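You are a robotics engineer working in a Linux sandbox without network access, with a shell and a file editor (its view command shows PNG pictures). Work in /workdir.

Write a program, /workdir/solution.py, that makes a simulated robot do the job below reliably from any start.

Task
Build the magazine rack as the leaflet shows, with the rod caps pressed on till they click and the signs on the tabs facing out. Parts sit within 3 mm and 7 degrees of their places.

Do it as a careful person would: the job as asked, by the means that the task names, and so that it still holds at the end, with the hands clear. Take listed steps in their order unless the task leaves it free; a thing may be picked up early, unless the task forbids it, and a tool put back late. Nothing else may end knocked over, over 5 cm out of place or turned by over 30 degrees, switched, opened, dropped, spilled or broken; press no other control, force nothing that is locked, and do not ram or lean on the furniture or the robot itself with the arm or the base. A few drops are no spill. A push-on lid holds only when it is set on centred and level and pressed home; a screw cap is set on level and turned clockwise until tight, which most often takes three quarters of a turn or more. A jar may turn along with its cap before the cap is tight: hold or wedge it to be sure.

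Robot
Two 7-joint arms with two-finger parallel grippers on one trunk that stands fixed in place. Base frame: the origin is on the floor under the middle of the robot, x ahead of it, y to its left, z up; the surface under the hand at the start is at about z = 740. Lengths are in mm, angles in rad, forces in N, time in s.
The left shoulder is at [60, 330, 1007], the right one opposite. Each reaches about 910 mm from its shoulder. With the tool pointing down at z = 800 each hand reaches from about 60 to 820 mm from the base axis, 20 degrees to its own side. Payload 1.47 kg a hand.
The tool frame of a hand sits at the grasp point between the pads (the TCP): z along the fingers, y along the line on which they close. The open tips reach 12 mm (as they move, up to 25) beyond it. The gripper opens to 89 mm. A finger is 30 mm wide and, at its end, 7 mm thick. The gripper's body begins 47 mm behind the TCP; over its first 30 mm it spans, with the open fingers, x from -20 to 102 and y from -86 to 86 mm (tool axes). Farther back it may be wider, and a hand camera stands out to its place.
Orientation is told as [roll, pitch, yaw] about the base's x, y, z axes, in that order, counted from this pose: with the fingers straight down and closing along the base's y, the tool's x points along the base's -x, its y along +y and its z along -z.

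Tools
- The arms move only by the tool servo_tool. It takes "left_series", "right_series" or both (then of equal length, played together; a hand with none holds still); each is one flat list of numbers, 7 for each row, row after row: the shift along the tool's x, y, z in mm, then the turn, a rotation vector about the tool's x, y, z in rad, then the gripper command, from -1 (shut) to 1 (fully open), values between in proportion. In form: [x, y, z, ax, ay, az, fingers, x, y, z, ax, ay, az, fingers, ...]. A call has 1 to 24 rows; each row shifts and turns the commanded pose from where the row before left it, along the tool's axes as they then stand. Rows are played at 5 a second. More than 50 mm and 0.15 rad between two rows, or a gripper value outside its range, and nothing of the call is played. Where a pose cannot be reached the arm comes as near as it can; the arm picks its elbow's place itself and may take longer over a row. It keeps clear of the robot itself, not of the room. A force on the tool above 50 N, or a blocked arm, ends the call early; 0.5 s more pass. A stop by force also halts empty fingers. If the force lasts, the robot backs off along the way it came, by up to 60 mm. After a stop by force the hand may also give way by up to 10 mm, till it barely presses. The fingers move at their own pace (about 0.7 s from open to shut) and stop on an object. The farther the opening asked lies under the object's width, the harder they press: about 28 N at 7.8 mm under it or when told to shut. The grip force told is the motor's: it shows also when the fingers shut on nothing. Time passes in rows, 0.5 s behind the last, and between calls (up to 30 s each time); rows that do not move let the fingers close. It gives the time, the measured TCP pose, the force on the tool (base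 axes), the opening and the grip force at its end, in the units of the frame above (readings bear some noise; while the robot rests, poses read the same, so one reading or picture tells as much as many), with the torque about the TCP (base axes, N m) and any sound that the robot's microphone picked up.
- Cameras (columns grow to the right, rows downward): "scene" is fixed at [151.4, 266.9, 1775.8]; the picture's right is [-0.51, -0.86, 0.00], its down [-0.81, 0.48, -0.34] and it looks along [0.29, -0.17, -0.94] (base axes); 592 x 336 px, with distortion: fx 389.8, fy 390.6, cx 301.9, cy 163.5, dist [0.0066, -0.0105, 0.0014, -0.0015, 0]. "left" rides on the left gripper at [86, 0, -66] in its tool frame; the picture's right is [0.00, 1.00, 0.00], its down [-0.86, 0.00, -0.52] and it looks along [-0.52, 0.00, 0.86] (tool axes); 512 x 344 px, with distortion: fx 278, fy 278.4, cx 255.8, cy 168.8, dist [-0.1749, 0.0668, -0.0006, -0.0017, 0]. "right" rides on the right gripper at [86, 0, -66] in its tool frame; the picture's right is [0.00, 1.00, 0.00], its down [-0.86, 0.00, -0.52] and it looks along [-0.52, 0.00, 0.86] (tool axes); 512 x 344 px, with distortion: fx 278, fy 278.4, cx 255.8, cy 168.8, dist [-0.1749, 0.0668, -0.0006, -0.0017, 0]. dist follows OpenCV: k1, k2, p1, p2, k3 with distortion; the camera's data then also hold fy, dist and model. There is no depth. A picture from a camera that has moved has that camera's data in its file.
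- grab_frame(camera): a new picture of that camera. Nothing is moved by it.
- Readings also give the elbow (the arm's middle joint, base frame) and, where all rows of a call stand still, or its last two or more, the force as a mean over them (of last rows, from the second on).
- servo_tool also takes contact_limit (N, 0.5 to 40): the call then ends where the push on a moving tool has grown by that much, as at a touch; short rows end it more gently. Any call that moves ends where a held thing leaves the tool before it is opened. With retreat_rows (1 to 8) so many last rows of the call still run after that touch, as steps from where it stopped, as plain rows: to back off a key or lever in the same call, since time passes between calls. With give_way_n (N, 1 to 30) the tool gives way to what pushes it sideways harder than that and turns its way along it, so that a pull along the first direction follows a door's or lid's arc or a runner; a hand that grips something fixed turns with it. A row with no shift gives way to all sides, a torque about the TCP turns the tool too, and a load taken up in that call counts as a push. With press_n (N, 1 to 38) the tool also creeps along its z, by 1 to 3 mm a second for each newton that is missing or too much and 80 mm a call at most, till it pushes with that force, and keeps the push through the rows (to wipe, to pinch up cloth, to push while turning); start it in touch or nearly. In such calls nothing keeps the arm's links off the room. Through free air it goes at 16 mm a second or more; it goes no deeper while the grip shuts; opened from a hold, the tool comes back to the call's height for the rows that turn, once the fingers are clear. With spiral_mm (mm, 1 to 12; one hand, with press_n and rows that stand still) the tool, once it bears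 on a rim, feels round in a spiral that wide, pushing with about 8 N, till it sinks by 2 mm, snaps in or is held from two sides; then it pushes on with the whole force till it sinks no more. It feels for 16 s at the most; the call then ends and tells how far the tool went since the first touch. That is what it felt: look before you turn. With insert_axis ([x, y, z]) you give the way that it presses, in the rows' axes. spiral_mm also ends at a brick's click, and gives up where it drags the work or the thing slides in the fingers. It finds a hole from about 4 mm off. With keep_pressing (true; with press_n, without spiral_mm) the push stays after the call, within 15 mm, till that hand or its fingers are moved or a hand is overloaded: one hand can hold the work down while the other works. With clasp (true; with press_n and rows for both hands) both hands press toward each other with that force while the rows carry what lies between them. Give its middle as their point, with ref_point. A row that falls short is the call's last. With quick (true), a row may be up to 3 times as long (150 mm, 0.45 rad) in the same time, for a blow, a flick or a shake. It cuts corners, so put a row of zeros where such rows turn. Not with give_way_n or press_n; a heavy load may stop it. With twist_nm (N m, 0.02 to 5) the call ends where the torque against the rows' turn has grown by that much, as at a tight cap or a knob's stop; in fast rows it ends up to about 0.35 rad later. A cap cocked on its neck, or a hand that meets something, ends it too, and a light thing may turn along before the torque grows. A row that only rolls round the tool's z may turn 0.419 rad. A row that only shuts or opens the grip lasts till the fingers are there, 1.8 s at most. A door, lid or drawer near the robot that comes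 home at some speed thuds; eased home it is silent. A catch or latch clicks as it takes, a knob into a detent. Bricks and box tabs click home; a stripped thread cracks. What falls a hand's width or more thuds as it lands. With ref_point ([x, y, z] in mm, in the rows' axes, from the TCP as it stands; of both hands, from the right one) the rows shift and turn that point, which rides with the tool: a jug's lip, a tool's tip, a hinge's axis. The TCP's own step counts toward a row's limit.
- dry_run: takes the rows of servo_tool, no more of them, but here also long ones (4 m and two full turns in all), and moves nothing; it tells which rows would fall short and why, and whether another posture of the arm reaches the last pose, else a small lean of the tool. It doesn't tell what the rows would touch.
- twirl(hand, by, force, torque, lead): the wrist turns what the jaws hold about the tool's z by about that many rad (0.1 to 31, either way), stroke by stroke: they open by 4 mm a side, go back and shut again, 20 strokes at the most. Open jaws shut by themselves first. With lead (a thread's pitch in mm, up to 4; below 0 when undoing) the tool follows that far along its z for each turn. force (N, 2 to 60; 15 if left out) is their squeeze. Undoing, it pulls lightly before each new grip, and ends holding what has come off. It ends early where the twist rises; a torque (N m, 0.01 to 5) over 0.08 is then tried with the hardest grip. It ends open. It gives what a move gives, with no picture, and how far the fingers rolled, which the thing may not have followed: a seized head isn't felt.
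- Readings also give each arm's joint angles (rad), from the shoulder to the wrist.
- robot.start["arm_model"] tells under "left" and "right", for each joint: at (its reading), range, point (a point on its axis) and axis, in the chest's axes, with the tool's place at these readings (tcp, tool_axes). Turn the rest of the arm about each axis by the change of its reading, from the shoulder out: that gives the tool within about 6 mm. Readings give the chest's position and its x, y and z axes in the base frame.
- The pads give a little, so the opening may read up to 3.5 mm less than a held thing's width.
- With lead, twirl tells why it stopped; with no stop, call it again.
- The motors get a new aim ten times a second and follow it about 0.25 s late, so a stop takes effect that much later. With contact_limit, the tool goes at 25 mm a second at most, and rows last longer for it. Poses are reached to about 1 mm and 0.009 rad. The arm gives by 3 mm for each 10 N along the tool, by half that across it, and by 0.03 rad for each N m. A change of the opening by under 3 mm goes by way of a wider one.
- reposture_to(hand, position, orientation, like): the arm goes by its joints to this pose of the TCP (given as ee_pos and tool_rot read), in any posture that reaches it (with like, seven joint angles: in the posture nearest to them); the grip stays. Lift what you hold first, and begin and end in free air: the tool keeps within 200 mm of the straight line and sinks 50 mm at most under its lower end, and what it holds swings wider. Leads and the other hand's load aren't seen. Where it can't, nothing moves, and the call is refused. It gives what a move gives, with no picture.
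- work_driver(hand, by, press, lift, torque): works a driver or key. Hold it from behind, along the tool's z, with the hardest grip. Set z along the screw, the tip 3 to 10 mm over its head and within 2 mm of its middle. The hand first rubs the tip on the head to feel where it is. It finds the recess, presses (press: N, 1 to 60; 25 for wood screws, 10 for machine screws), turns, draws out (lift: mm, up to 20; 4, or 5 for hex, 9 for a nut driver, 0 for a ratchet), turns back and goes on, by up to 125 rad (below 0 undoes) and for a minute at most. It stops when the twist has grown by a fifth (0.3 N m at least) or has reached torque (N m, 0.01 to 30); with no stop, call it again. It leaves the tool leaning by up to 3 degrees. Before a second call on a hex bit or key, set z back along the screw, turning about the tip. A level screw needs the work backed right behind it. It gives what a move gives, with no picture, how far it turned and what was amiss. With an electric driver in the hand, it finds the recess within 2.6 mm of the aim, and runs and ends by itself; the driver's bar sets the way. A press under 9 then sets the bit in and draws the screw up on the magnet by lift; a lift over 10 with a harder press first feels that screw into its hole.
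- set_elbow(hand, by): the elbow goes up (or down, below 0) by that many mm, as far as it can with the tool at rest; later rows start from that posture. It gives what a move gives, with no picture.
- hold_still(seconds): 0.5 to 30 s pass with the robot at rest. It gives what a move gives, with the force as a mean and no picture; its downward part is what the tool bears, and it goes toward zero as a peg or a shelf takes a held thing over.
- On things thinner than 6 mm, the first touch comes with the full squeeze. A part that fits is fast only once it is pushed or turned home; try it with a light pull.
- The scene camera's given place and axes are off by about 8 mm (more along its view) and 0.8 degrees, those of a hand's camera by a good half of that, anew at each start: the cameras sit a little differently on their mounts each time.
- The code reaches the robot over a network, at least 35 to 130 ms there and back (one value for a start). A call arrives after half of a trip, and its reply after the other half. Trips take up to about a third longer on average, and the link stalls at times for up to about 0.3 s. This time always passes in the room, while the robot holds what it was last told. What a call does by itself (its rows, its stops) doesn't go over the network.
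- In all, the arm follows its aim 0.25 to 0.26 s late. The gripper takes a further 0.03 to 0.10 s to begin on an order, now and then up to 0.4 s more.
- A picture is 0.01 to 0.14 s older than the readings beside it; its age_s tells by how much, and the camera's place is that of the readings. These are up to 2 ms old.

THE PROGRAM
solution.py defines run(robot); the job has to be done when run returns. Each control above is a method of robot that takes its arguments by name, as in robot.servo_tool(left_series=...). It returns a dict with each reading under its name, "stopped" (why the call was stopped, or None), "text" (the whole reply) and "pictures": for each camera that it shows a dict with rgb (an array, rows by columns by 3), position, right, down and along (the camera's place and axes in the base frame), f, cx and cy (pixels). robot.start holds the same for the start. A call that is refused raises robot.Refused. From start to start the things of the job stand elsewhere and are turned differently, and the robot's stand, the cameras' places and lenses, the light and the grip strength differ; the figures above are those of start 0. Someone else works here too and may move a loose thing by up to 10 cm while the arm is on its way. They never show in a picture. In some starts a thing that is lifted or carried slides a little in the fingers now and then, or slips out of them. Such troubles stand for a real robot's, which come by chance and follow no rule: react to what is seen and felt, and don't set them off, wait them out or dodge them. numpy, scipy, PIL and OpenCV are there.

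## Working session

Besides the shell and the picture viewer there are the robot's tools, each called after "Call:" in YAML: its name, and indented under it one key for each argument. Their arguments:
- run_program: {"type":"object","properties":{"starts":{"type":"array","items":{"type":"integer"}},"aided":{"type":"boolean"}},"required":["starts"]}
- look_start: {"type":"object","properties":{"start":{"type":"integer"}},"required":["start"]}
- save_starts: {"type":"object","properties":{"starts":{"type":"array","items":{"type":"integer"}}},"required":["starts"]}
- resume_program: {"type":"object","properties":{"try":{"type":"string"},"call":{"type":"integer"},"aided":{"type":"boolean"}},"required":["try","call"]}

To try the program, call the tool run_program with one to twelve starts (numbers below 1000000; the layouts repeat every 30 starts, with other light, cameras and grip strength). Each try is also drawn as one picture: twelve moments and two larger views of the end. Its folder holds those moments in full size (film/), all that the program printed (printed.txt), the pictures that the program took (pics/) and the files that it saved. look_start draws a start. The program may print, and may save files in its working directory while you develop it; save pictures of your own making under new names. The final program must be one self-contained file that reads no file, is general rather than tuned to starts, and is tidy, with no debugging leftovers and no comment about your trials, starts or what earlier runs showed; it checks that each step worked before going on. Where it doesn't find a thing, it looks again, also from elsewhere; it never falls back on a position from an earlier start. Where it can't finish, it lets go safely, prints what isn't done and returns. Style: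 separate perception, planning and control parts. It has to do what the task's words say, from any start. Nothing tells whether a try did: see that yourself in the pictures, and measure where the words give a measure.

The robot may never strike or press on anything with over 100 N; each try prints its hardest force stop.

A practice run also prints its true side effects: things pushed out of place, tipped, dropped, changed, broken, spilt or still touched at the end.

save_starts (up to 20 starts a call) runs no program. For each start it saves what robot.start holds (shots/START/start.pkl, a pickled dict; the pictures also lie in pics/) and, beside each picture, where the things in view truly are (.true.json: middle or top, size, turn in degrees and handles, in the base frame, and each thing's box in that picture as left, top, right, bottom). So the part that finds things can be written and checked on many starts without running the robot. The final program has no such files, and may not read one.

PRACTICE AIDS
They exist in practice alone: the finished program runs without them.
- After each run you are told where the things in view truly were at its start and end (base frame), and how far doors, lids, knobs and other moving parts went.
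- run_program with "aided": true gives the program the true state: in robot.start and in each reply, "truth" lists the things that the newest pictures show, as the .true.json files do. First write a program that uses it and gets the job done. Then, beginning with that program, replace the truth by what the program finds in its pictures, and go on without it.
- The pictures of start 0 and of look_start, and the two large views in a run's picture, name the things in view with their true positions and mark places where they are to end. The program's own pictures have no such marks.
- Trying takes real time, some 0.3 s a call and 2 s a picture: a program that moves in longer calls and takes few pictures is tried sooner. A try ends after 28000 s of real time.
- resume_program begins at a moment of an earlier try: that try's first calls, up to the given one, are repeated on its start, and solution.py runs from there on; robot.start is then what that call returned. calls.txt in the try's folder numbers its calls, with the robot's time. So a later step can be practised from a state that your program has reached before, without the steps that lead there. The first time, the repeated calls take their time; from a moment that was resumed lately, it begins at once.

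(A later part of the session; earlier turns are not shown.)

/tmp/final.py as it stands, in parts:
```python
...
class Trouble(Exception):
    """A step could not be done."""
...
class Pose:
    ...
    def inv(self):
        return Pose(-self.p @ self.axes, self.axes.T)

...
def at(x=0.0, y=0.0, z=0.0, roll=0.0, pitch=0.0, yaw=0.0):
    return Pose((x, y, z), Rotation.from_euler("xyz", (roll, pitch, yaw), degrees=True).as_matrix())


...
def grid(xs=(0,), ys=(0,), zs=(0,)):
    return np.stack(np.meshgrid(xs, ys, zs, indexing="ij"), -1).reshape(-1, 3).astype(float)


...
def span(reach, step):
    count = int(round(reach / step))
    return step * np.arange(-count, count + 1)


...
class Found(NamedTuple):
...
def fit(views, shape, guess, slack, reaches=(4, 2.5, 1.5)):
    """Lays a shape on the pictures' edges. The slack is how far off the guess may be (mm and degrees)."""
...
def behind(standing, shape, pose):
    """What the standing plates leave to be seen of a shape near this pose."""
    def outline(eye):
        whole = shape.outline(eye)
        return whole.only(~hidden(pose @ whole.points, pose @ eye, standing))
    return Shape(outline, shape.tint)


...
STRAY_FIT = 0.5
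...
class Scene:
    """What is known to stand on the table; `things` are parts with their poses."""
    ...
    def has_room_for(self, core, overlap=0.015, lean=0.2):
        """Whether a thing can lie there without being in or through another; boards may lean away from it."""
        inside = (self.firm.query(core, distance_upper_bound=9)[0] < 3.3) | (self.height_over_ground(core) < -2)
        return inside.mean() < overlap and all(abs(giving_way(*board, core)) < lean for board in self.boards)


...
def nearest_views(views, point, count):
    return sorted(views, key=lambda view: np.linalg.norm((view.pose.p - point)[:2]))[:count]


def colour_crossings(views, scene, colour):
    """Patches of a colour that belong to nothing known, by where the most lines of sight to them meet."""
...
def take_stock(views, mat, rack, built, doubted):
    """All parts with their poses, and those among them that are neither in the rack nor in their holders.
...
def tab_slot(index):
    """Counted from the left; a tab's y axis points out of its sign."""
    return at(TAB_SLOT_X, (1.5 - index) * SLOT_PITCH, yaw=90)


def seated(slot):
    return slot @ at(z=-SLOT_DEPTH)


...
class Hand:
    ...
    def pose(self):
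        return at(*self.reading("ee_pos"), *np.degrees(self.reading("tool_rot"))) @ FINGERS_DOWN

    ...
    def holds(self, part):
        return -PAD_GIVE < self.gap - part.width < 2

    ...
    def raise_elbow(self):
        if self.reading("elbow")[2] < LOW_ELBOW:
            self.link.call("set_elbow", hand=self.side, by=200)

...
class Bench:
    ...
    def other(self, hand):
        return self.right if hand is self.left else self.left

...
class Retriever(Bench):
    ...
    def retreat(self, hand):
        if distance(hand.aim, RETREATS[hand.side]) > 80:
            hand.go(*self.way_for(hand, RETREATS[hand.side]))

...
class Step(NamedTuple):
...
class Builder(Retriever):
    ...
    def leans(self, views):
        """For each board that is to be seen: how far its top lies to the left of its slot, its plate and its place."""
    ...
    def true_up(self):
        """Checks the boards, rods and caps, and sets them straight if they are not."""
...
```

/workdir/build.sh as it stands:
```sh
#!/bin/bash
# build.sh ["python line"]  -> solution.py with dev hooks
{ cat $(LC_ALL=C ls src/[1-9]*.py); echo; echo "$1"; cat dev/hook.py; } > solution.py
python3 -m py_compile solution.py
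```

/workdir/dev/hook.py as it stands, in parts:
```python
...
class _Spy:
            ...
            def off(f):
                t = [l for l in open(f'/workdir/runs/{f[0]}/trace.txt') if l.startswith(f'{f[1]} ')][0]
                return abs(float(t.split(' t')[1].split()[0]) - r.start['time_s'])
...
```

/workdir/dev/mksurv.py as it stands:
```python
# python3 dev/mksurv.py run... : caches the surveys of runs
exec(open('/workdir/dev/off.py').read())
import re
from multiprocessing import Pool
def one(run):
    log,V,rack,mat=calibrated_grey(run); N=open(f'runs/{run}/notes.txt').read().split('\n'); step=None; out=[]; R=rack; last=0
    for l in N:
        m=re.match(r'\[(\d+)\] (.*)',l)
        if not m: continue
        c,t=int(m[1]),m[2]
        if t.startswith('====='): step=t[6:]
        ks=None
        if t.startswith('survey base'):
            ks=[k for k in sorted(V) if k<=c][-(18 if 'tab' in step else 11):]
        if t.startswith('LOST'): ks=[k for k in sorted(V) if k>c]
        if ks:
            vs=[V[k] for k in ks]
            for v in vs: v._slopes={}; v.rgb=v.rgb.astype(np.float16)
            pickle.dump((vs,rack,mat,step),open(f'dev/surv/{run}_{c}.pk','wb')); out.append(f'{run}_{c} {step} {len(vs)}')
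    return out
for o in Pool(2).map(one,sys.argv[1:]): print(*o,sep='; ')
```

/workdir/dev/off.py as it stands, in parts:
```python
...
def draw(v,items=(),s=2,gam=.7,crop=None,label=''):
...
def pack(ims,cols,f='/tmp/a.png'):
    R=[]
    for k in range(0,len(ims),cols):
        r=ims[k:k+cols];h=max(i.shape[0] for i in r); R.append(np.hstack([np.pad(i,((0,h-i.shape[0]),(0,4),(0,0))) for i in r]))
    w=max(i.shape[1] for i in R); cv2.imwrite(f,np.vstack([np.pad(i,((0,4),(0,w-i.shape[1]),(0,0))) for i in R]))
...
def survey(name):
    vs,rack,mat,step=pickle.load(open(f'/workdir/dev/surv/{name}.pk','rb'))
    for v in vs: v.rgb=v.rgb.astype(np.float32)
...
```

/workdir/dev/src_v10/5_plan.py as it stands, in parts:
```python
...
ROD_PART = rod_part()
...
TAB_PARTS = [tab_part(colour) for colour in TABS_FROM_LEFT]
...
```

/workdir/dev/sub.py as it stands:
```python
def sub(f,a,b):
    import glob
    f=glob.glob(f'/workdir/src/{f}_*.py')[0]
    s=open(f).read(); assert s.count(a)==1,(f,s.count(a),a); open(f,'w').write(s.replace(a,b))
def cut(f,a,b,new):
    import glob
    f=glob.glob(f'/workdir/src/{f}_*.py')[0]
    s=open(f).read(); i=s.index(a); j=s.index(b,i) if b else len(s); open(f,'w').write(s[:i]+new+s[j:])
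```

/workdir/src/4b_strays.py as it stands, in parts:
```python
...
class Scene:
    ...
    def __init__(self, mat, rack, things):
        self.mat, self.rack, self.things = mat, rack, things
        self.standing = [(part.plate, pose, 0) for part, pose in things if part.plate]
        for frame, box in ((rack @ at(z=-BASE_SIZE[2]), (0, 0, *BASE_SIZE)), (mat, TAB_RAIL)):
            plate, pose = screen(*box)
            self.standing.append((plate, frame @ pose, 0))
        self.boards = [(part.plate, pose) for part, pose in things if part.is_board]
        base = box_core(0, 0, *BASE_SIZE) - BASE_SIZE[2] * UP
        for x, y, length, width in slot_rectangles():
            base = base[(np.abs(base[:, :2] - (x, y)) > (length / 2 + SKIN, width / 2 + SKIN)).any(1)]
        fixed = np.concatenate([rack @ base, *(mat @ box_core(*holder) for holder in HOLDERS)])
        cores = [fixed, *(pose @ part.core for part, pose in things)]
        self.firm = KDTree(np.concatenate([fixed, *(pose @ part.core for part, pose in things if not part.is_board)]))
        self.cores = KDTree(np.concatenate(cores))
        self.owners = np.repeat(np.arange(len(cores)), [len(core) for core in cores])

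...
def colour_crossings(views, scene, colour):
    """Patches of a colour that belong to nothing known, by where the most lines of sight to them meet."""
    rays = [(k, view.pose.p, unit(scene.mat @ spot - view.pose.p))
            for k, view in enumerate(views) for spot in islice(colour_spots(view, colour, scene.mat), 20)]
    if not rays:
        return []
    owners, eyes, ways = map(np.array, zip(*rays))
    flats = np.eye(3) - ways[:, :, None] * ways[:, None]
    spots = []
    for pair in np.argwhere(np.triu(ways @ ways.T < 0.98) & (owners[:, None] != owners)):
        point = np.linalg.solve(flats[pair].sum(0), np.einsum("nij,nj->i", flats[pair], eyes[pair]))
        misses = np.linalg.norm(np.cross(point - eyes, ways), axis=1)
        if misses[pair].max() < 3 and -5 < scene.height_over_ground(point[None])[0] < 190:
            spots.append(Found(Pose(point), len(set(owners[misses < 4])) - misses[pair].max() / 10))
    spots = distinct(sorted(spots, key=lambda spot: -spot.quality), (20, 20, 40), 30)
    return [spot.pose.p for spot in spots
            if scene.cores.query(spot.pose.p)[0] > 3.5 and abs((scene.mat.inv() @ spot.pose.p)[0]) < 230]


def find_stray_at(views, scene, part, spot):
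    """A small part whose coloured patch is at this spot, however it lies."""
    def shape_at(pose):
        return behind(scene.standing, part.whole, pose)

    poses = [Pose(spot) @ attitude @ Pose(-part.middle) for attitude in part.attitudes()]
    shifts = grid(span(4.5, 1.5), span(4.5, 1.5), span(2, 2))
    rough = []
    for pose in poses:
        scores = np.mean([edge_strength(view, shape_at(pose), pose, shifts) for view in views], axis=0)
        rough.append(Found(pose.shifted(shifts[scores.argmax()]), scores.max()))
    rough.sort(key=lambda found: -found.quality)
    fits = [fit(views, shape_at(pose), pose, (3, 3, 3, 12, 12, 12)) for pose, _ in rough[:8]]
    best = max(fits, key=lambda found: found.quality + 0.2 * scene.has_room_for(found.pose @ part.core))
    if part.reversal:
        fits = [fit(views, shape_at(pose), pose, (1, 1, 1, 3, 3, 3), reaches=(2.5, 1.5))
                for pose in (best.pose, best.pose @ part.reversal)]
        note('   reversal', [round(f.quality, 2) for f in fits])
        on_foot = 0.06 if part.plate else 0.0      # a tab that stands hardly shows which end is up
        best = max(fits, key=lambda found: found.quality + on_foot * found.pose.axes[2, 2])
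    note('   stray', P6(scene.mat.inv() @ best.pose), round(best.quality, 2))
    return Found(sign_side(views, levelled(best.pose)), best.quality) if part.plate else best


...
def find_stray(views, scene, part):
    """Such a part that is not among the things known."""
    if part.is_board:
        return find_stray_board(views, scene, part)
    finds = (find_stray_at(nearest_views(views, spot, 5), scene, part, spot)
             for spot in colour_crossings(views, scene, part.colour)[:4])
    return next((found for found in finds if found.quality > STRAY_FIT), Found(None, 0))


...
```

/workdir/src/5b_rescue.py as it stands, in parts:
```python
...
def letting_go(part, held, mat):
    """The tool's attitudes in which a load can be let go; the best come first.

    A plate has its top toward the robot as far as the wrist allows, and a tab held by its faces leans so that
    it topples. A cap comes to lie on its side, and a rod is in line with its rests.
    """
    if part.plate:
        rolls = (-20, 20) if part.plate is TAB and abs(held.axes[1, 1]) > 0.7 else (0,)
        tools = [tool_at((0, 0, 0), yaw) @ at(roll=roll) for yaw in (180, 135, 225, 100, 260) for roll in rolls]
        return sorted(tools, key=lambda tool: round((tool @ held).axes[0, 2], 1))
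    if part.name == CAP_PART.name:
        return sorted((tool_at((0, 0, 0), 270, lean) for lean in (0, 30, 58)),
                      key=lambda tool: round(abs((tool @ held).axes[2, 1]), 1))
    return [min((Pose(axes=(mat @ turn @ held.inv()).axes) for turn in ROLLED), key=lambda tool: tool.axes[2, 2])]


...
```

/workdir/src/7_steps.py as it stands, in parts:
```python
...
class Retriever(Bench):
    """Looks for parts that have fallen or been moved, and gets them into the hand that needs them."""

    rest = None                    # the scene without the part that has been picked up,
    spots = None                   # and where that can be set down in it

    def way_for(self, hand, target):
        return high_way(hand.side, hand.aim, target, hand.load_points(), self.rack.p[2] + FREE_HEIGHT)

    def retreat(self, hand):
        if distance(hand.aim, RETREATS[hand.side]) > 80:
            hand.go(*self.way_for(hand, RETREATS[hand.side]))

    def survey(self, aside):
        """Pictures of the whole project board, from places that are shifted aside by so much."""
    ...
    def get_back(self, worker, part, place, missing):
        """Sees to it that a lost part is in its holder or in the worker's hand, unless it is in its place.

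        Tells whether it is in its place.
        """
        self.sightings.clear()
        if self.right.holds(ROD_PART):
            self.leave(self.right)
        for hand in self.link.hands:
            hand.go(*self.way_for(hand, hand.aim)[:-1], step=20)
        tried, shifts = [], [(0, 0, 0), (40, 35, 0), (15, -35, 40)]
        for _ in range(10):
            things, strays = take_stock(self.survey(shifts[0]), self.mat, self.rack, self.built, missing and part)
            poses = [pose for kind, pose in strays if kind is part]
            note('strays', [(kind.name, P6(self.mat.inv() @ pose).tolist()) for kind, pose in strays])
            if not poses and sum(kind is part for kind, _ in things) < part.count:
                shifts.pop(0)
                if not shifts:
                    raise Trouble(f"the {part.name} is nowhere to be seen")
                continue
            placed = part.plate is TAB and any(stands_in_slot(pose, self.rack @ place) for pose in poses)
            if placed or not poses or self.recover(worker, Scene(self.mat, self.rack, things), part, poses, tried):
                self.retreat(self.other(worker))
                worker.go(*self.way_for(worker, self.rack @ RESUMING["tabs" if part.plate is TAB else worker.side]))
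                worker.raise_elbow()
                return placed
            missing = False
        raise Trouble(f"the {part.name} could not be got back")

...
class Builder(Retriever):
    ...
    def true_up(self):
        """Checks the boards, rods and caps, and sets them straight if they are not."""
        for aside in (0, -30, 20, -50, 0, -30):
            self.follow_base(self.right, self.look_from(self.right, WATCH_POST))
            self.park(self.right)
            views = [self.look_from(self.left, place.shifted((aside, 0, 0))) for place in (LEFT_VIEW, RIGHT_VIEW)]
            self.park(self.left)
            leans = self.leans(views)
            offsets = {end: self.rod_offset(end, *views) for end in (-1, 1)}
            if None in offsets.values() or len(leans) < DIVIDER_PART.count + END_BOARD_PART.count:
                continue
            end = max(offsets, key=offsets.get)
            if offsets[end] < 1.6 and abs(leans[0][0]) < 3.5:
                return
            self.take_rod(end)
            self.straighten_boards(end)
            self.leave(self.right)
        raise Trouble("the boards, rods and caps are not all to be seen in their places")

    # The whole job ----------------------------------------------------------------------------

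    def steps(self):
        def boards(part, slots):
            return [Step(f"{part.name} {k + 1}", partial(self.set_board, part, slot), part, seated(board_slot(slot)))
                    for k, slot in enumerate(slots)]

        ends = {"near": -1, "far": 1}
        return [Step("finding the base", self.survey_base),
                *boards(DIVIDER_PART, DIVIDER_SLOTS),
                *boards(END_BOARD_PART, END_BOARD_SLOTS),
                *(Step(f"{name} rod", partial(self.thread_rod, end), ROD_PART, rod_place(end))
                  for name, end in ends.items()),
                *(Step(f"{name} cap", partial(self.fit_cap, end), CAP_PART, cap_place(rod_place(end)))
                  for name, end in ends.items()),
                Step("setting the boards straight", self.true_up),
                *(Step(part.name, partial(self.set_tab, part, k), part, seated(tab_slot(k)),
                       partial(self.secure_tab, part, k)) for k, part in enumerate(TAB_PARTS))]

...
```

View /tmp/a.png

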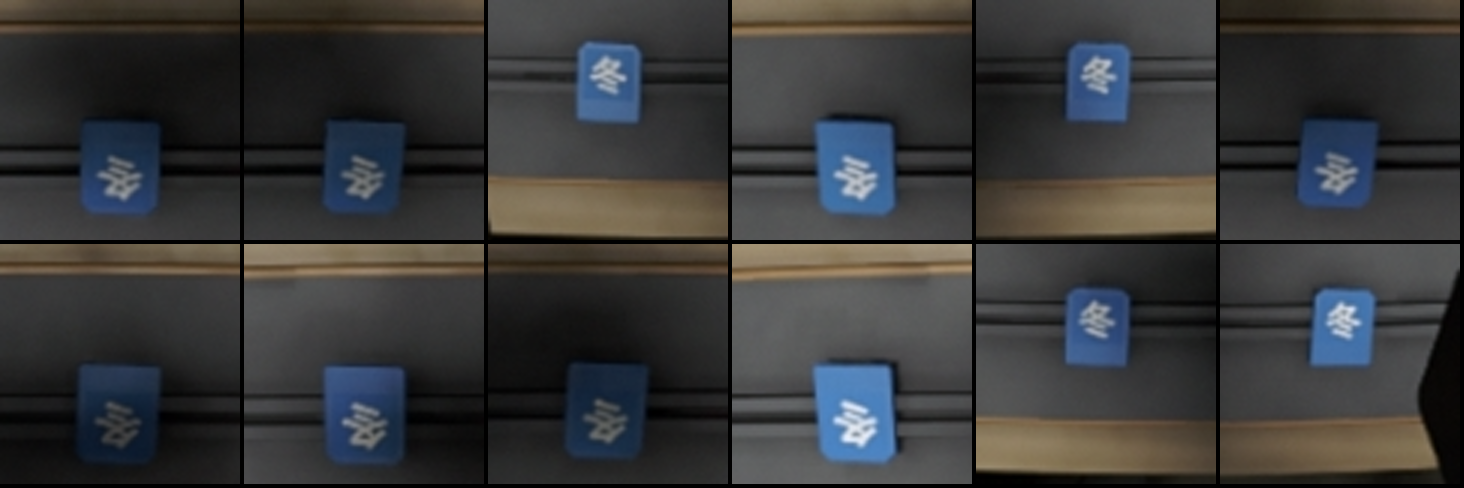

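```bash
cd /workdir && cp -r src dev/src_v11 && cat > /tmp/e.py <<'E'
exec(open('dev/sub.py').read())
sub('4b',"""        cores = [fixed, *(pose @ part.core for part, pose in things)]
""","""        cores = [fixed, *(pose @ part.core for part, pose in things)]
        self.coloured = [rack @ base, *cores[1:]]
""")
sub('4b',"""    return [spot.pose.p for spot in spots
            if scene.cores.query(spot.pose.p)[0] > 3.5 and abs((scene.mat.inv() @ spot.pose.p)[0]) < 230]""",
"""    known = KDTree(np.concatenate(scene.coloured))
    return [spot.pose.p for spot in spots
            if known.query(spot.pose.p)[0] > 3.5 and abs((scene.mat.inv() @ spot.pose.p)[0]) < 230]""")
sub('7',"""    spots = None                   # and where that can be set down in it
""","""    spots = None                   # and where that can be set down in it
    disturbed = False              # whether the rack is to be checked, since a part has gone astray
""")
sub('7',"""        self.sightings.clear()
        if self.right.holds(ROD_PART):""","""        self.sightings.clear()
        self.disturbed = True
        if self.right.holds(ROD_PART):""")
sub('7',"""            if offsets[end] < 1.6 and abs(leans[0][0]) < 3.5:
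                return
""","""            if offsets[end] < 1.6 and abs(leans[0][0]) < 3.5:
                self.disturbed = False
                return
""")
sub('7',"""        raise Trouble("the boards, rods and caps are not all to be seen in their places")
""","""        raise Trouble("the boards, rods and caps are not all to be seen in their places")

    def true_up_again(self):
        \"\"\"Getting a tab back may have shifted the boards and rods.\"\"\"
        if self.disturbed:
            for hand in (self.tab_hand, self.other(self.tab_hand)):
                self.retreat(hand)
                hand.raise_elbow()
            self.tab_hand = None
            self.true_up()
""")
sub('7',"""partial(self.secure_tab, part, k)) for k, part in enumerate(TAB_PARTS))]""",
"""partial(self.secure_tab, part, k)) for k, part in enumerate(TAB_PARTS)),
                Step("the last check", self.true_up_again)]""")
E
python3 /tmp/e.py && python3 -W ignore dev/ts.py '061_start23_*' 2>&1 | tail -20; grep -n -B2 -A22 "^def attitude_of" src/5b_rescue.py; grep -n -A16 "^def route" src/5_plan.py; tail -5 runs/061_start23/notes.txt; grep -n "=====" runs/061_start23/notes.txt
```

```text
061_start23_1072 pink tab 8s lack 0 pin[-137, -127, 1, 0, 0, 90]
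061_start23_1181 yellow tab 9s lack 0 yel[-137, -231, 1, 0, 0, 91]
061_start23_1291 blue tab 7s lack 0 blu[-132, -226, 11, 90, 0, 88]
061_start23_1352 blue tab 7s lack 0 blu[-133, -226, 11, 90, 0, 88]
061_start23_1411 blue tab 7s lack 0 blu[-132, -226, 11, 90, 0, 88]
061_start23_460 green tab 1s lack 0 
061_start23_539 green tab 8s lack 0 gre[-139, -202, 1, 0, 1, 89]
061_start23_620 green tab 8s lack 0 gre[-138, -201, 2, -1, 0, 90]
061_start23_701 green tab 10s lack 0 gre[-137, -200, 2, -1, 0, 89]
061_start23_811 pink tab 9s lack 0 pin[-135, -123, 3, 90, 0, 93]
061_start23_893 pink tab 8s lack 0 pin[52, -197, 23, 120, -3, -176]
061_start23_975 pink tab 8s lack 0 pin[104, -265, 3, 90, 0, -90]
39-
40-
41:def attitude_of(side, tool):
42-    """A tool's tilt from the vertical, its heading as the wrist must count it, and the wrist's turn."""
43-    axis = tool.axes[:, 2]
44-    tilt = unit(np.cross(axis, UP)) * np.arccos(np.clip(-axis[2], -1, 1))
45-    heading = Pose(axes=rotation(-tilt) @ tool.axes @ FINGERS_DOWN.axes).yaw
46-    dx, dy, _ = tool.p - 200 * axis - SHOULDERS[side]
47-    azimuth = np.degrees(np.arctan2(dy, dx))
48-    wrist = (heading - azimuth) % 360
49-    return tilt, azimuth + wrist, wrist - 180
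50-
51-
52-def wrist_allows(side, tool):
53-    return abs(attitude_of(side, tool)[2]) < 160
54-
55-
56-def stretch(side, tool):
57-    """The share of the arm's length that a pose needs."""
58-    x, y, z = tool.inv() @ SHOULDERS[side]
59-    return np.hypot(np.hypot(x, y) - WRIST_ASIDE, z + WRIST_BACK) / ARM_LENGTH
60-
61-
62-def within_reach(side, tool):
63-    """A pose, drawn level toward the shoulder if the arm is too short for it."""
209:def route(start, end):
210-    """The corners of a way in the rack's frame: up, across and down. Right of the rack it may stay lower."""
211-    def raised(pose, height=None):
212-        return pose.shifted(UP * max(0.0, (height or (OVER_ALL if pose.p[1] > CLEAR_OF_RACK else 110)) - pose.p[2]))
213-
214-    up, down = raised(start), raised(end)
215-    if (up.p[1] > CLEAR_OF_RACK) == (down.p[1] > CLEAR_OF_RACK):
216-        return [up, down, end]
217-    border = up.nudged(up.step_to(down) * (CLEAR_OF_RACK - up.p[1]) / (down.p[1] - up.p[1]))
218-    return [up, raised(border, OVER_ALL), down, end]
219-
220-
221-def lane(start, end):
222-    """The corners of a tab's way in the rack's frame: up, out to the front, along the rack and down."""
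223-    return [Pose((*start.p[:2], max(start.p[2], LANE_Z)), start.axes),
224-            Pose((LANE_X, start.p[1], max(start.p[2], LANE_Z)), end.axes),
225-            *(Pose((LANE_X, pose.p[1], LANE_Z), end.axes) for pose in (start, end)), end]
[1453] wall True -0.48 [-0.3, 1.3, -0.6]
[1454] level [ 0.15  0.38 -5.98  0.07 -7.35 -0.06] [0.0, 1.8, 0.3] [0.03, 0.0, -0.01]
[1455] level [ 0.05  0.38 -5.98  0.07 -7.35 -0.06] [-0.2, 1.9, -0.7] [0.06, 0.02, 0.01]
[1459] pressed 3 True [ 0.6  -0.2  -0.03] [0.7, 0.1, 0.7]
[1462] pressed 2 True [ 1.03 -0.8   0.18] [0.0, -0.1, 0.4]
1:[378] ===== green tab
115:[733] ===== pink tab
230:[1104] ===== yellow tab
270:[1213] ===== blue tab
```

```bash
cd /workdir && ./build.sh "import warnings; warnings.filterwarnings('ignore','Gimbal'); FROM=('054_start1',401,'pink tab',1)" && sed -n '399,403p' runs/054_start1/trace.txt | cut -c1-220
```

```text
399 servo  t609.2 r n3 [272.1, 223.1, 813.4] [ 13.4 -12.8  -3.2] F[0.1, -1.0, -0.1] T[-0.01, 0.0, 0.02] g37.8 e1234
400 servo  t610.4 r n2 [272.1, 223.1, 813.4] [ 13.4 -12.8  -3.2] F[-0.1, 0.2, -0.3] T[0.02, -0.03, 0.0] g48.1 e1234
401 servo  t611.5 r n2 [272.1, 223.1, 813.4] [ 13.4 -12.8  -3.2] F[0.1, 0.4, 0.1] T[0.02, 0.01, 0.01] g48.1 e1234
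402 servo  t612.3 l n1 [415.0, 440.2, 1057.7] [  0.    0.2 179.7] F[-0.4, -0.7, -0.3] T[0.0, 0.05, 0.03] g88.5 e1293
403 servo  t614.7 r n9 [272.9, 224.5, 973.4] [ 13.4 -12.8  -3.3] F[0.2, -0.4, -0.7] T[-0.02, 0.0, -0.02] g48.1 e1276
```

Call:
resume_program:
  try: "054_start1"
  call: 401

```text
start 1: the program ran to its end; ended at 702 s after 68 calls; force stops 0; side effects: none; picture: runs/062_start1/film.png
truly, at the start (base frame, mm): end board middle [415.0, 517.0, 829.0], turned -90.0 degrees; divider middle [415.0, 565.0, 811.0], turned -90.0 degrees; divider middle [415.0, 469.0, 811.0], turned -90.0 degrees; divider middle [415.0, 373.0, 811.0], turned -90.0 degrees; end board middle [415.0, 421.0, 829.0], turned -90.0 degrees; tie rod middle [465.0, -55.0, 767.0], turned 0.0 degrees; tie rod middle [535.0, -55.0, 767.0], turned 0.0 degrees; season tab middle [305.0, -81.0, 769.0], turned -90.0 degrees; season tab middle [305.0, 45.0, 769.0], turned -90.0 degrees; season tab middle [305.0, -144.0, 769.0], turned -90.0 degrees; season tab middle [305.0, -18.0, 769.0], turned -90.0 degrees; rod cap middle [390.0, -9.0, 760.0], turned -90.0 degrees; rod cap middle [390.0, -89.0, 760.0], turned -90.0 degrees; rack base middle [415.0, 210.0, 759.0], turned -90.0 degrees; rack leaflet middle [762.0, 327.0, 873.0], turned -101.0 degrees; rack project board middle [415.0, 210.0, 754.0], turned -90.0 degrees
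truly, at the end (base frame, mm): end board middle [427.0, 294.0, 839.0], turned -90.0 degrees; divider middle [427.0, 168.0, 821.0], turned -90.0 degrees; divider middle [427.0, 252.0, 821.0], turned -90.0 degrees; divider middle [427.0, 210.0, 821.0], turned -90.0 degrees; end board middle [427.0, 126.0, 839.0], turned -90.0 degrees; tie rod middle [539.0, 208.0, 843.0], turned 0.0 degrees; tie rod middle [315.0, 206.0, 843.0], turned 0.0 degrees; season tab middle [281.0, 273.0, 779.0], turned -90.0 degrees; season tab middle [281.0, 231.0, 779.0], turned -90.0 degrees; season tab middle [305.0, -144.0, 769.0], turned -90.0 degrees; season tab middle [305.0, -18.0, 769.0], turned -90.0 degrees; rod cap middle [315.0, 309.0, 843.0], turned 1.0 degrees
Looking again, since resumed.
Stopped at: pink tab, since the pink tab lies where the fingers cannot get at it.
Not done: pink tab, yellow tab, blue tab, the last check
```

```bash
cd /workdir && cat runs/062_start1/notes.txt | cut -c1-200 | tail -30; grep -n -A42 "^def drags" src/5b_rescue.py
```

```text
[401] ===== pink tab
[401] Looking again, since resumed
[465] survey base [-0.08 -0.13  0.02] 0.86
[465]    fork 163 end board 7.03 0.13
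[465]    fork 163 divider 8.84 0.3
[465]    fork 211 end board -6.49 0.12
[465]    fork 211 divider -8.83 0.14
[465]    fork 259 end board -2.09 0.11
[465]    fork 259 divider -2.68 0.13
[465]    fork 307 end board 5.68 0.14
[465]    fork 307 divider 3.57 0.1
[465]    fork 355 end board 4.78 0.14
[465]    fork 355 divider 2.12 0.11
[465] cand [ 303.59 -144.5   748.35    0.07    0.01   90.32] 0.94
[465] cand [304.41 -17.8  749.16  -0.62   0.01  89.64] 0.95
[465]    reversal [np.float64(0.43), np.float64(0.42)]
[465]    stray [-125.86   13.88   25.74   21.83  -17.4   -95.61] 0.43
[465]    sign 0.074
[465]    reversal [np.float64(0.71), np.float64(0.8)]
[465]    stray [-117.25   26.34  -15.94   12.72   17.16  -85.69] 0.8
[465]    sign 0.074
[465] strays [('pink tab', [-117.25, 26.34, -15.94, 12.72, 17.16, -85.69])]
[467] beyond 0
[467] Stopped at: pink tab, since the pink tab lies where the fingers cannot get at it.
354:def drags(scene, part, pose):
355-    """Like the shoves, the ways to draw a flat tab out from among the boards with an edge of the shut fingers."""
356-    shift = -28 * scene.rack.axes[:, 0]
357-    spots = pose @ grid([0], [0], (20, 15, 25, 10, 30, 6, 34)) + part.plate.thickness / 2 * UP
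358-    starts = [at(*spot, pitch=-lean, yaw=scene.rack.yaw) @ pinch((corner, 0, 0), turn, 0, 0, -5)
359-              for spot, lean, (turn, corner) in product(spots, (25, 35, 45), ((90, 6), (-90, 6), (0, 15)))]
360-    if abs(pose.axes[2, 1]) > 0.9:
361-        yield shift, [(start, start.shifted(shift)) for start in starts if room_to_come(scene, start, 0) > 1]
362-
363-
364-def is_near(tool, others, shift, turn):
365-    return any(distance(tool, other) < shift and np.abs(tool.axes - other.axes).max() < turn for other in others)
366-
367-
```

```bash
cd /workdir && tail -12 runs/054_start1/notes.txt | cut -c1-200; python3 -W ignore dev/mksurv.py 062_start1 2>&1 | tail -2; ls dev/surv | grep -E "054_start1_|062"; cat > /tmp/b2.py <<'E'
exec(open('/workdir/dev/off.py').read())
name=sys.argv[1]
vs,mat,rack,built,step=survey(name)
part=step.part
nn=note; note=lambda *a:0
things,strays=take_stock(vs,mat,rack,built,None)
note=nn
sc=Scene(mat,rack,[t for t in things if t[0] is not part])
print([(mat.inv()@s).round() for s in colour_crossings(vs,sc,part.colour)])
true=rack@step.place
spot=true@part.middle
print('true middle',mat.inv()@spot, 'room', sc.has_room_for(strays[0][1]@part.core), sc.has_room_for(true@part.core))
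near=nearest_views(vs,spot,5)
print([(v.side,(mat.inv()@v.pose.p).round().tolist()) for v in near])
print('fit at true',fit(near,behind(sc.standing,part.whole,true),true,(1,1,1,3,3,3),reaches=(2.5,1.5)).quality)
ims=[draw(v,[(part.whole,strays[0][1]),(part.whole,true)],s=4,crop=25,label=v.side) for v in nearest_views(vs,spot,8)]
pack(ims,4)
E
python3 -W ignore /tmp/b2.py $(ls dev/surv | grep 062 | head -1 | sed 's/.pk//')
```

```text
[465]    fork 307 end board 5.84 0.14
[465]    fork 307 divider 3.82 0.12
[465]    fork 355 end board -5.34 0.13
[465]    fork 355 divider 2.4 0.1
[465] cand [ 304.13 -144.45  747.9    -0.09    0.01   90.07] 0.9
[465] cand [304.81 -17.73 748.76  -0.44   0.01  89.76] 0.98
[465]    reversal [np.float64(0.82), np.float64(0.91)]
[465]    stray [-135.2    20.16   22.84   92.2     1.96   91.65] 0.91
[465]    sign 0.055
[465] strays [('pink tab', [-135.22, 20.14, 22.06, 89.96, -0.01, 91.61])]
[467] beyond 0
[467] Stopped at: pink tab, since the pink tab lies where the fingers cannot get at it.
062_start1_465 pink tab 18
054_start1_465.pk
062_start1_465.pk
[array([-134.,   20.,   49.]), array([-118.,   13.,   -2.])]
true middle [-134.25   21.     34.  ] room True True
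[('right', [-227.0, -4.0, 329.0]), ('right', [-222.0, 68.0, 328.0]), ('left', [-45.0, -57.0, 417.0]), ('left', [-41.0, 104.0, 412.0]), ('right', [-225.0, -74.0, 328.0])]
fit at true 0.7186147186147186
```

View /tmp/a.png

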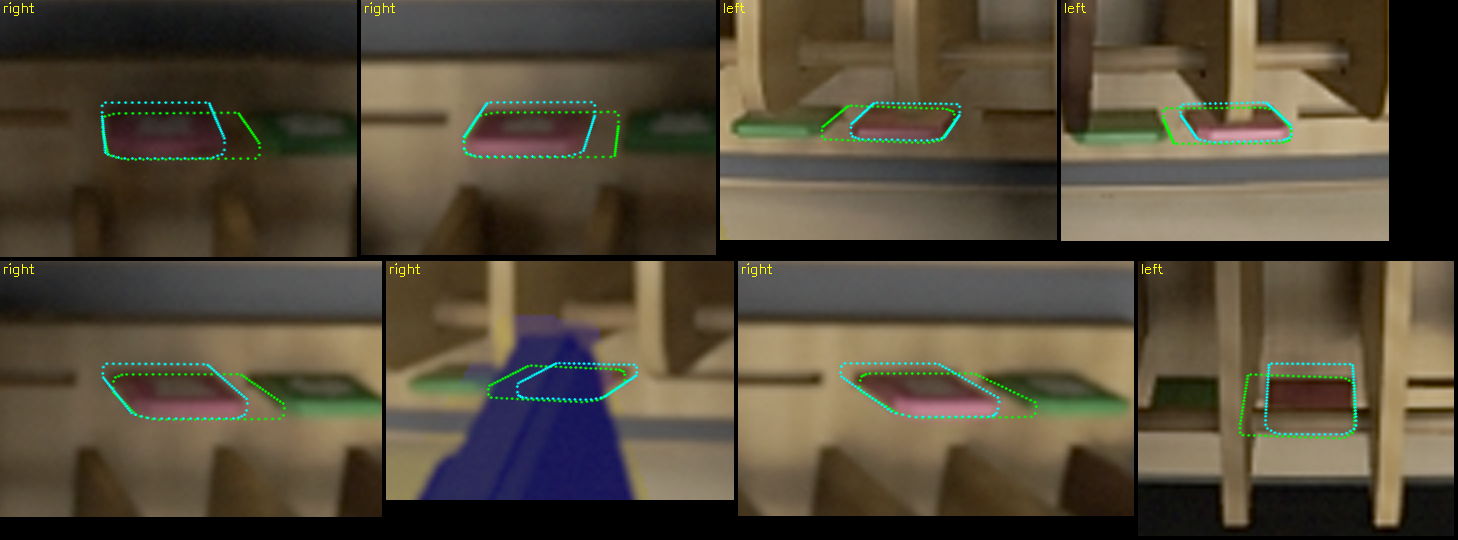

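```bash
cd /workdir && grep -n -A6 "^def stands_in_slot\|^def seated\|^def tab_slot" src/*.py; grep -n "^HOLDERS" -A3 src/*.py; cat > /tmp/e.py <<'E'
exec(open('dev/sub.py').read())
sub('4b',"""    shifts = grid(span(4.5, 1.5), span(4.5, 1.5), span(2, 2))
""","""    if part.plate:
        in_slots = (scene.rack @ seated(tab_slot(k)) for k in range(len(TAB_PARTS)))
        poses += [pose for pose in in_slots if np.linalg.norm(pose @ part.middle - spot) < 25]
    shifts = grid(span(4.5, 1.5), span(4.5, 1.5), span(2, 2))
""")
sub('4b',"""    return next((found for found in finds if found.quality > STRAY_FIT), Found(None, 0))""",
"""    return next((found for found in finds
                 if found.quality > STRAY_FIT and scene.has_room_for(found.pose @ part.core, 0.4, 1)), Found(None, 0))""")
E
python3 /tmp/e.py; ls dev/surv | wc -l; ls dev/surv | sed 's/_start.*//' | sort | uniq -c | tr '\n' ' '; timeout 500 python3 -W ignore dev/ts.py '062_*' '054_*' '059_*' 2>&1 | tail -40
```

```text
src/5_plan.py:170:def tab_slot(index):
src/5_plan.py-171-    """Counted from the left; a tab's y axis points out of its sign."""
src/5_plan.py-172-    return at(TAB_SLOT_X, (1.5 - index) * SLOT_PITCH, yaw=90)
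src/5_plan.py-173-
src/5_plan.py-174-
src/5_plan.py:175:def seated(slot):
src/5_plan.py-176-    return slot @ at(z=-SLOT_DEPTH)
src/5_plan.py-177-
src/5_plan.py-178-
src/5_plan.py-179-def rod_place(end):
src/5_plan.py-180-    """At the near (-1) or far (1) end of the boards."""
src/5_plan.py-181-    return at(SLOT_X + end * HOLE_X, min(END_BOARD_SLOTS) * SLOT_PITCH - END_BOARD.thickness / 2, HOLE_Z - SLOT_DEPTH)
--
src/5_plan.py:228:def stands_in_slot(tab, place):
src/5_plan.py-229-    """Whether a tab has slid into its own slot; it may still need to be pressed home."""
src/5_plan.py-230-    return (np.abs(place.step_to(tab)) < (3, 3, 8, 0.16, 0.12, 0.15)).all()
src/5_plan.py-231-
src/5_plan.py-232-
src/2_kit.py:12:HOLDERS = ([(x, y, 30, 19, 16) for x in (-80, 80) for y in FORKS]
src/2_kit.py-13-           + [TAB_RAIL]
src/2_kit.py-14-           + [(CAP_LANE + x, y, 6, 26, 6) for x in (-13, 13) for y in (-219, -299)]
src/2_kit.py-15-           + [(x, y, 22, 10, 22) for x in ROD_LANES for y in (-200, -331)])
139
      9 031      25 032      16 033      24 035      12 036      10 044      11 047       9 051       7 054       2 058       1 060      12 061       1 062 062_start1_465 pink tab 7s lack 0 pin[-134, 20, 12, -1, 2, 90]
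054_start1_465 pink tab 6s lack 0 pin[-135, 20, 22, 90, 0, 92]
054_start27_480 yellow tab 8s lack 0 yel[-137, -46, 21, 0, 1, 90]
054_start27_600 blue tab 6s lack 0 blu[-134, -56, 18, -1, -23, 91]
054_start3_425 pink tab 41s lack 1 
054_start7_110 divider 2 39s lack 0 div[1, 259, 14, -24, 0, 0]
054_start7_186 divider 2 30s lack 0 div[-32, 259, 14, -24, 0, 0]
054_start7_636 green tab 10s lack 0 gre[-139, -220, 2, -1, 0, 92]
```

```bash
cd /workdir; grep -E "DROP|strays|Stopped|lacking" runs/054_start3/notes.txt | cut -c1-200; timeout 500 python3 -W ignore dev/ts.py -v '054_start3_*' 2>&1 | grep -v fork | tail -22; timeout 400 python3 -W ignore dev/ts.py '061_*' '058_*' '060_*' | tail -16
```

```text
[365] DROP pink tab [328.16 -81.66 805.26   0.09   0.22  90.06]
[425] strays [('pink tab', [-136.97, -141.51, 40.38, 179.95, 0.06, -89.85])]
[426] Stopped at: pink tab, since the left hand did not get through: out of reach.
054_start3_425 pink tab 37s lack 1 
   reversal [np.float64(0.4), np.float64(0.41)]
   stray [-136.86 -141.6     0.27   -0.31   -0.16   89.66] 0.41
   sign 0.083
   reversal [np.float64(0.49), np.float64(0.4)]
   stray [-110.1  -164.5     0.64    0.75    0.19  -90.02] 0.49
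   sign 0.134
   reversal [np.float64(0.14), np.float64(0.11)]
   stray [-136.31 -153.81   39.17   25.54  -51.71   75.19] 0.14
   sign 0.142
   reversal [np.float64(0.11), np.float64(0.14)]
   stray [-138.89 -154.74   47.08   14.94  -48.09    6.4 ] 0.11
   sign 0
   lacking [('pink tab', 1)]
061_start23_1072 pink tab 11s lack 0 pin[-137, -127, 1, 0, 0, 90]
061_start23_1181 yellow tab 13s lack 0 yel[-137, -231, 1, 0, 0, 91]
061_start23_1291 blue tab 10s lack 0 blu[-132, -226, 11, 90, 0, 88]
061_start23_1352 blue tab 10s lack 0 blu[-133, -226, 11, 90, 0, 88]
061_start23_1411 blue tab 9s lack 0 blu[-132, -226, 11, 90, 0, 88]
061_start23_460 green tab 1s lack 0 
061_start23_539 green tab 9s lack 0 gre[-139, -202, 1, 0, 1, 89]
061_start23_620 green tab 10s lack 0 gre[-138, -201, 2, -1, 0, 90]
061_start23_701 green tab 9s lack 0 gre[-137, -200, 2, -1, 0, 89]
061_start23_811 pink tab 10s lack 0 pin[-135, -123, 3, 90, 0, 93]
061_start23_893 pink tab 11s lack 0 pin[52, -197, 23, 120, -3, -176]
061_start23_975 pink tab 11s lack 0 pin[104, -265, 3, 90, 0, -90]
058_start23_461 green tab 10s lack 0 gre[-106, -293, 13, 106, -1, 90]
058_start23_539 green tab 11s lack 0 gre[-53, -253, 4, 90, 0, 98]
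060_start23_459 green tab 9s lack 0 gre[-111, -284, 17, 87, 86, 178]
```

```bash
cd /workdir && grep -B6 "strays" runs/054_start3/notes.txt | cut -c1-160; cat > /tmp/b3.py <<'E'
exec(open('/workdir/dev/off.py').read())
vs,mat,rack,built,step=survey('054_start3_425')
part=step.part
true=mat@at(-136.9,-141.6,0.3,yaw=89.7); spot=true@part.middle
ims=[draw(v,[(part.whole,true)],s=4,crop=25,label=v.side) for v in nearest_views(vs,spot,8)]
print([(v.side,(mat.inv()@v.pose.p).round().tolist()) for v in nearest_views(vs,spot,8)],len(vs))
pack(ims,4)
E
python3 -W ignore /tmp/b3.py
```

```text
[425] cand [328.43 -81.78 748.92  -0.27  -0.    91.1 ] 0.94
[425] cand [ 355.   -294.02  748.89   -0.33   -0.01   89.39] 0.94
[425] cand [ 355.2  -167.78  749.42   -0.48   -0.     90.29] 0.93
[425]    reversal [np.float64(0.93), np.float64(0.93)]
[425]    stray [-136.97 -141.51   40.38  179.95    0.06  -89.85] 0.93
[425]    sign 0.007
[425] strays [('pink tab', [-136.97, -141.51, 40.38, 179.95, 0.06, -89.85])]
[('left', [-222.0, -166.0, 148.0]), ('left', [-222.0, -166.0, 93.0]), ('right', [-39.0, -143.0, 411.0]), ('left', [-40.0, -57.0, 426.0]), ('left', [-218.0, -252.0, 272.0]), ('left', [-221.0, -291.0, 91.0]), ('left', [-220.0, -294.0, 148.0]), ('right', [-40.0, -303.0, 412.0])] 18
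```

View /tmp/a.png

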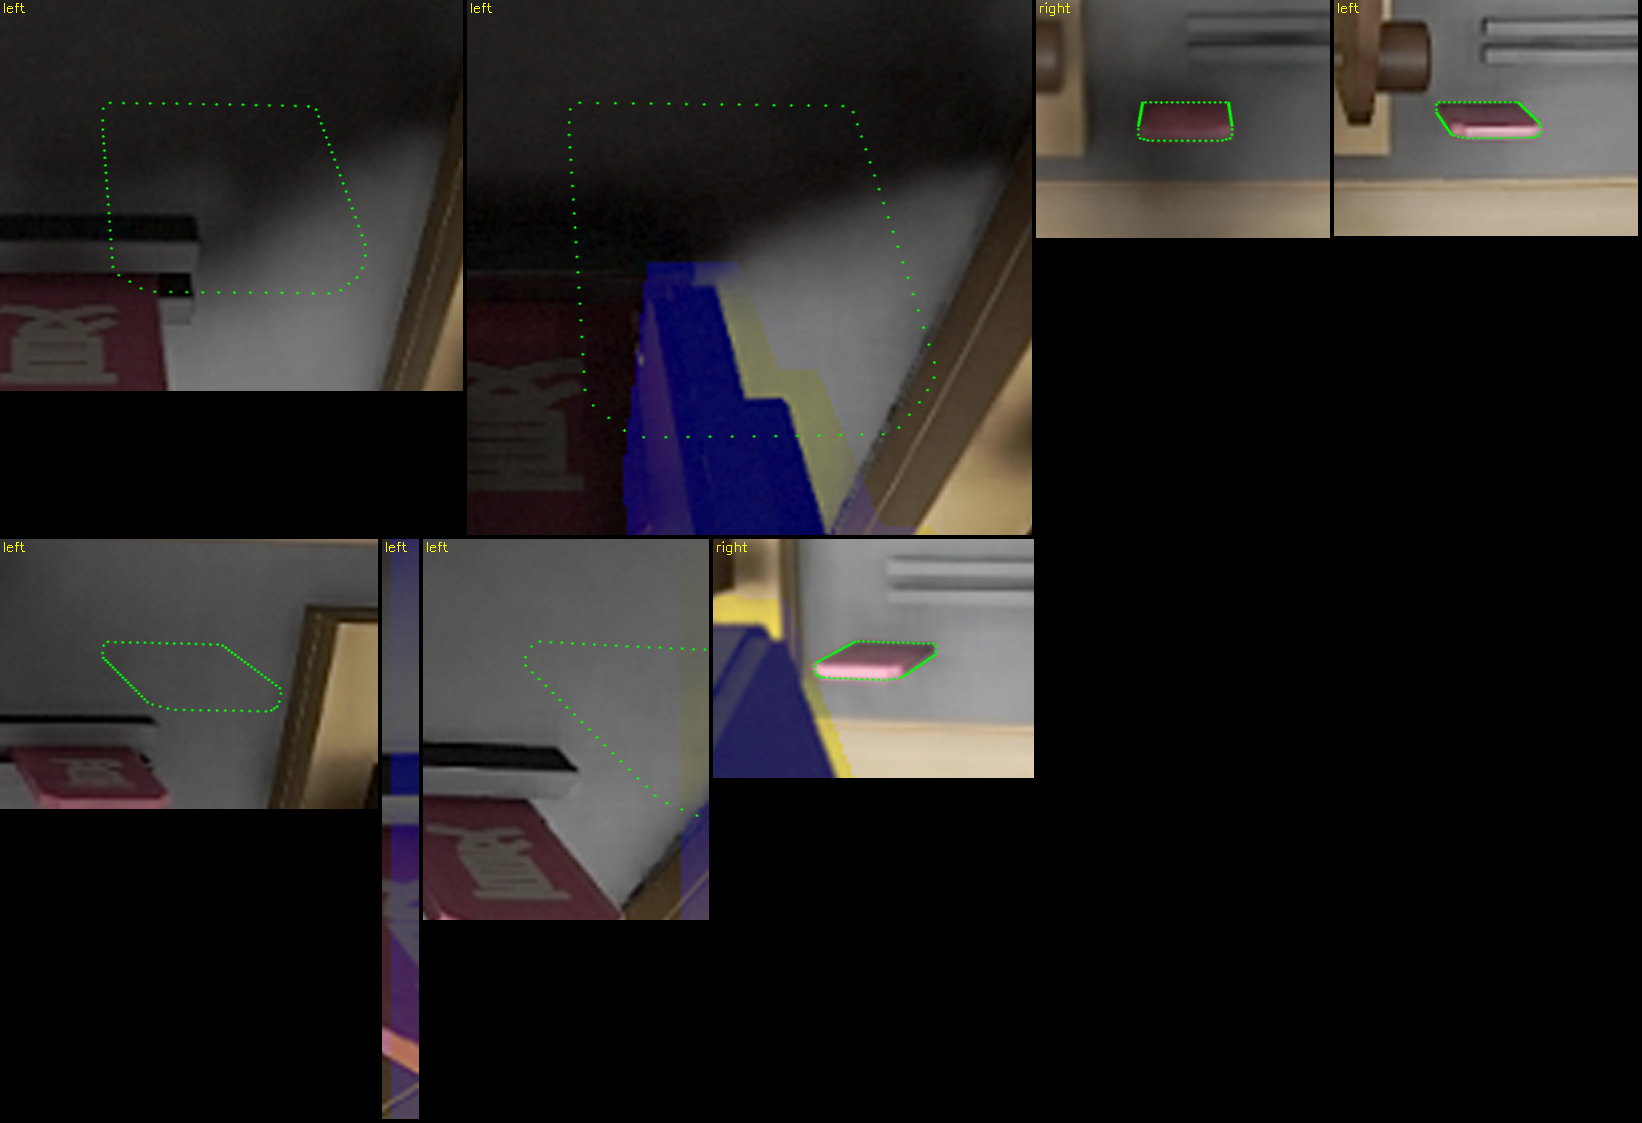

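```bash
cd /workdir && rm dev/surv/054_start3_425.pk; ./build.sh "import warnings; warnings.filterwarnings('ignore','Gimbal'); FROM=('054_start1',401,'pink tab',1)"
```

```text
(no output)
```

Call:
resume_program:
  try: "054_start1"
  call: 401

```text
start 1: the program ran to its end; ended at 829 s after 139 calls; force stops 0; side effects: none; picture: runs/063_start1/film.png
truly, at the start (base frame, mm): end board middle [415.0, 517.0, 829.0], turned -90.0 degrees; divider middle [415.0, 565.0, 811.0], turned -90.0 degrees; divider middle [415.0, 469.0, 811.0], turned -90.0 degrees; divider middle [415.0, 373.0, 811.0], turned -90.0 degrees; end board middle [415.0, 421.0, 829.0], turned -90.0 degrees; tie rod middle [465.0, -55.0, 767.0], turned 0.0 degrees; tie rod middle [535.0, -55.0, 767.0], turned 0.0 degrees; season tab middle [305.0, -81.0, 769.0], turned -90.0 degrees; season tab middle [305.0, 45.0, 769.0], turned -90.0 degrees; season tab middle [305.0, -144.0, 769.0], turned -90.0 degrees; season tab middle [305.0, -18.0, 769.0], turned -90.0 degrees; rod cap middle [390.0, -9.0, 760.0], turned -90.0 degrees; rod cap middle [390.0, -89.0, 760.0], turned -90.0 degrees; rack base middle [415.0, 210.0, 759.0], turned -90.0 degrees; rack leaflet middle [762.0, 327.0, 873.0], turned -101.0 degrees; rack project board middle [415.0, 210.0, 754.0], turned -90.0 degrees
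truly, at the end (base frame, mm): end board middle [427.0, 294.0, 839.0], turned -90.0 degrees; divider middle [427.0, 168.0, 821.0], turned -90.0 degrees; divider middle [427.0, 252.0, 821.0], turned -90.0 degrees; divider middle [427.0, 210.0, 821.0], turned -90.0 degrees; end board middle [427.0, 126.0, 839.0], turned -90.0 degrees; tie rod middle [539.0, 208.0, 843.0], turned 0.0 degrees; tie rod middle [315.0, 206.0, 843.0], turned 0.0 degrees; season tab middle [281.0, 273.0, 779.0], turned -90.0 degrees; season tab middle [281.0, 231.0, 779.0], turned -90.0 degrees; season tab middle [281.0, 189.0, 779.0], turned -90.0 degrees; season tab middle [281.0, 147.0, 779.0], turned -90.0 degrees; rod cap middle [315.0, 309.0, 843.0], turned 1.0 degrees; rack base middle [415.0, 210.0, 759.0], turned -90.0 degrees; rack project board middle [415.0, 210.0, 754.0], turned -90.0 degrees; rack leaflet middle [762.0, 327.0, 873.0], turned -101.0 degrees
Looking again, since resumed.
The rack is built.
```

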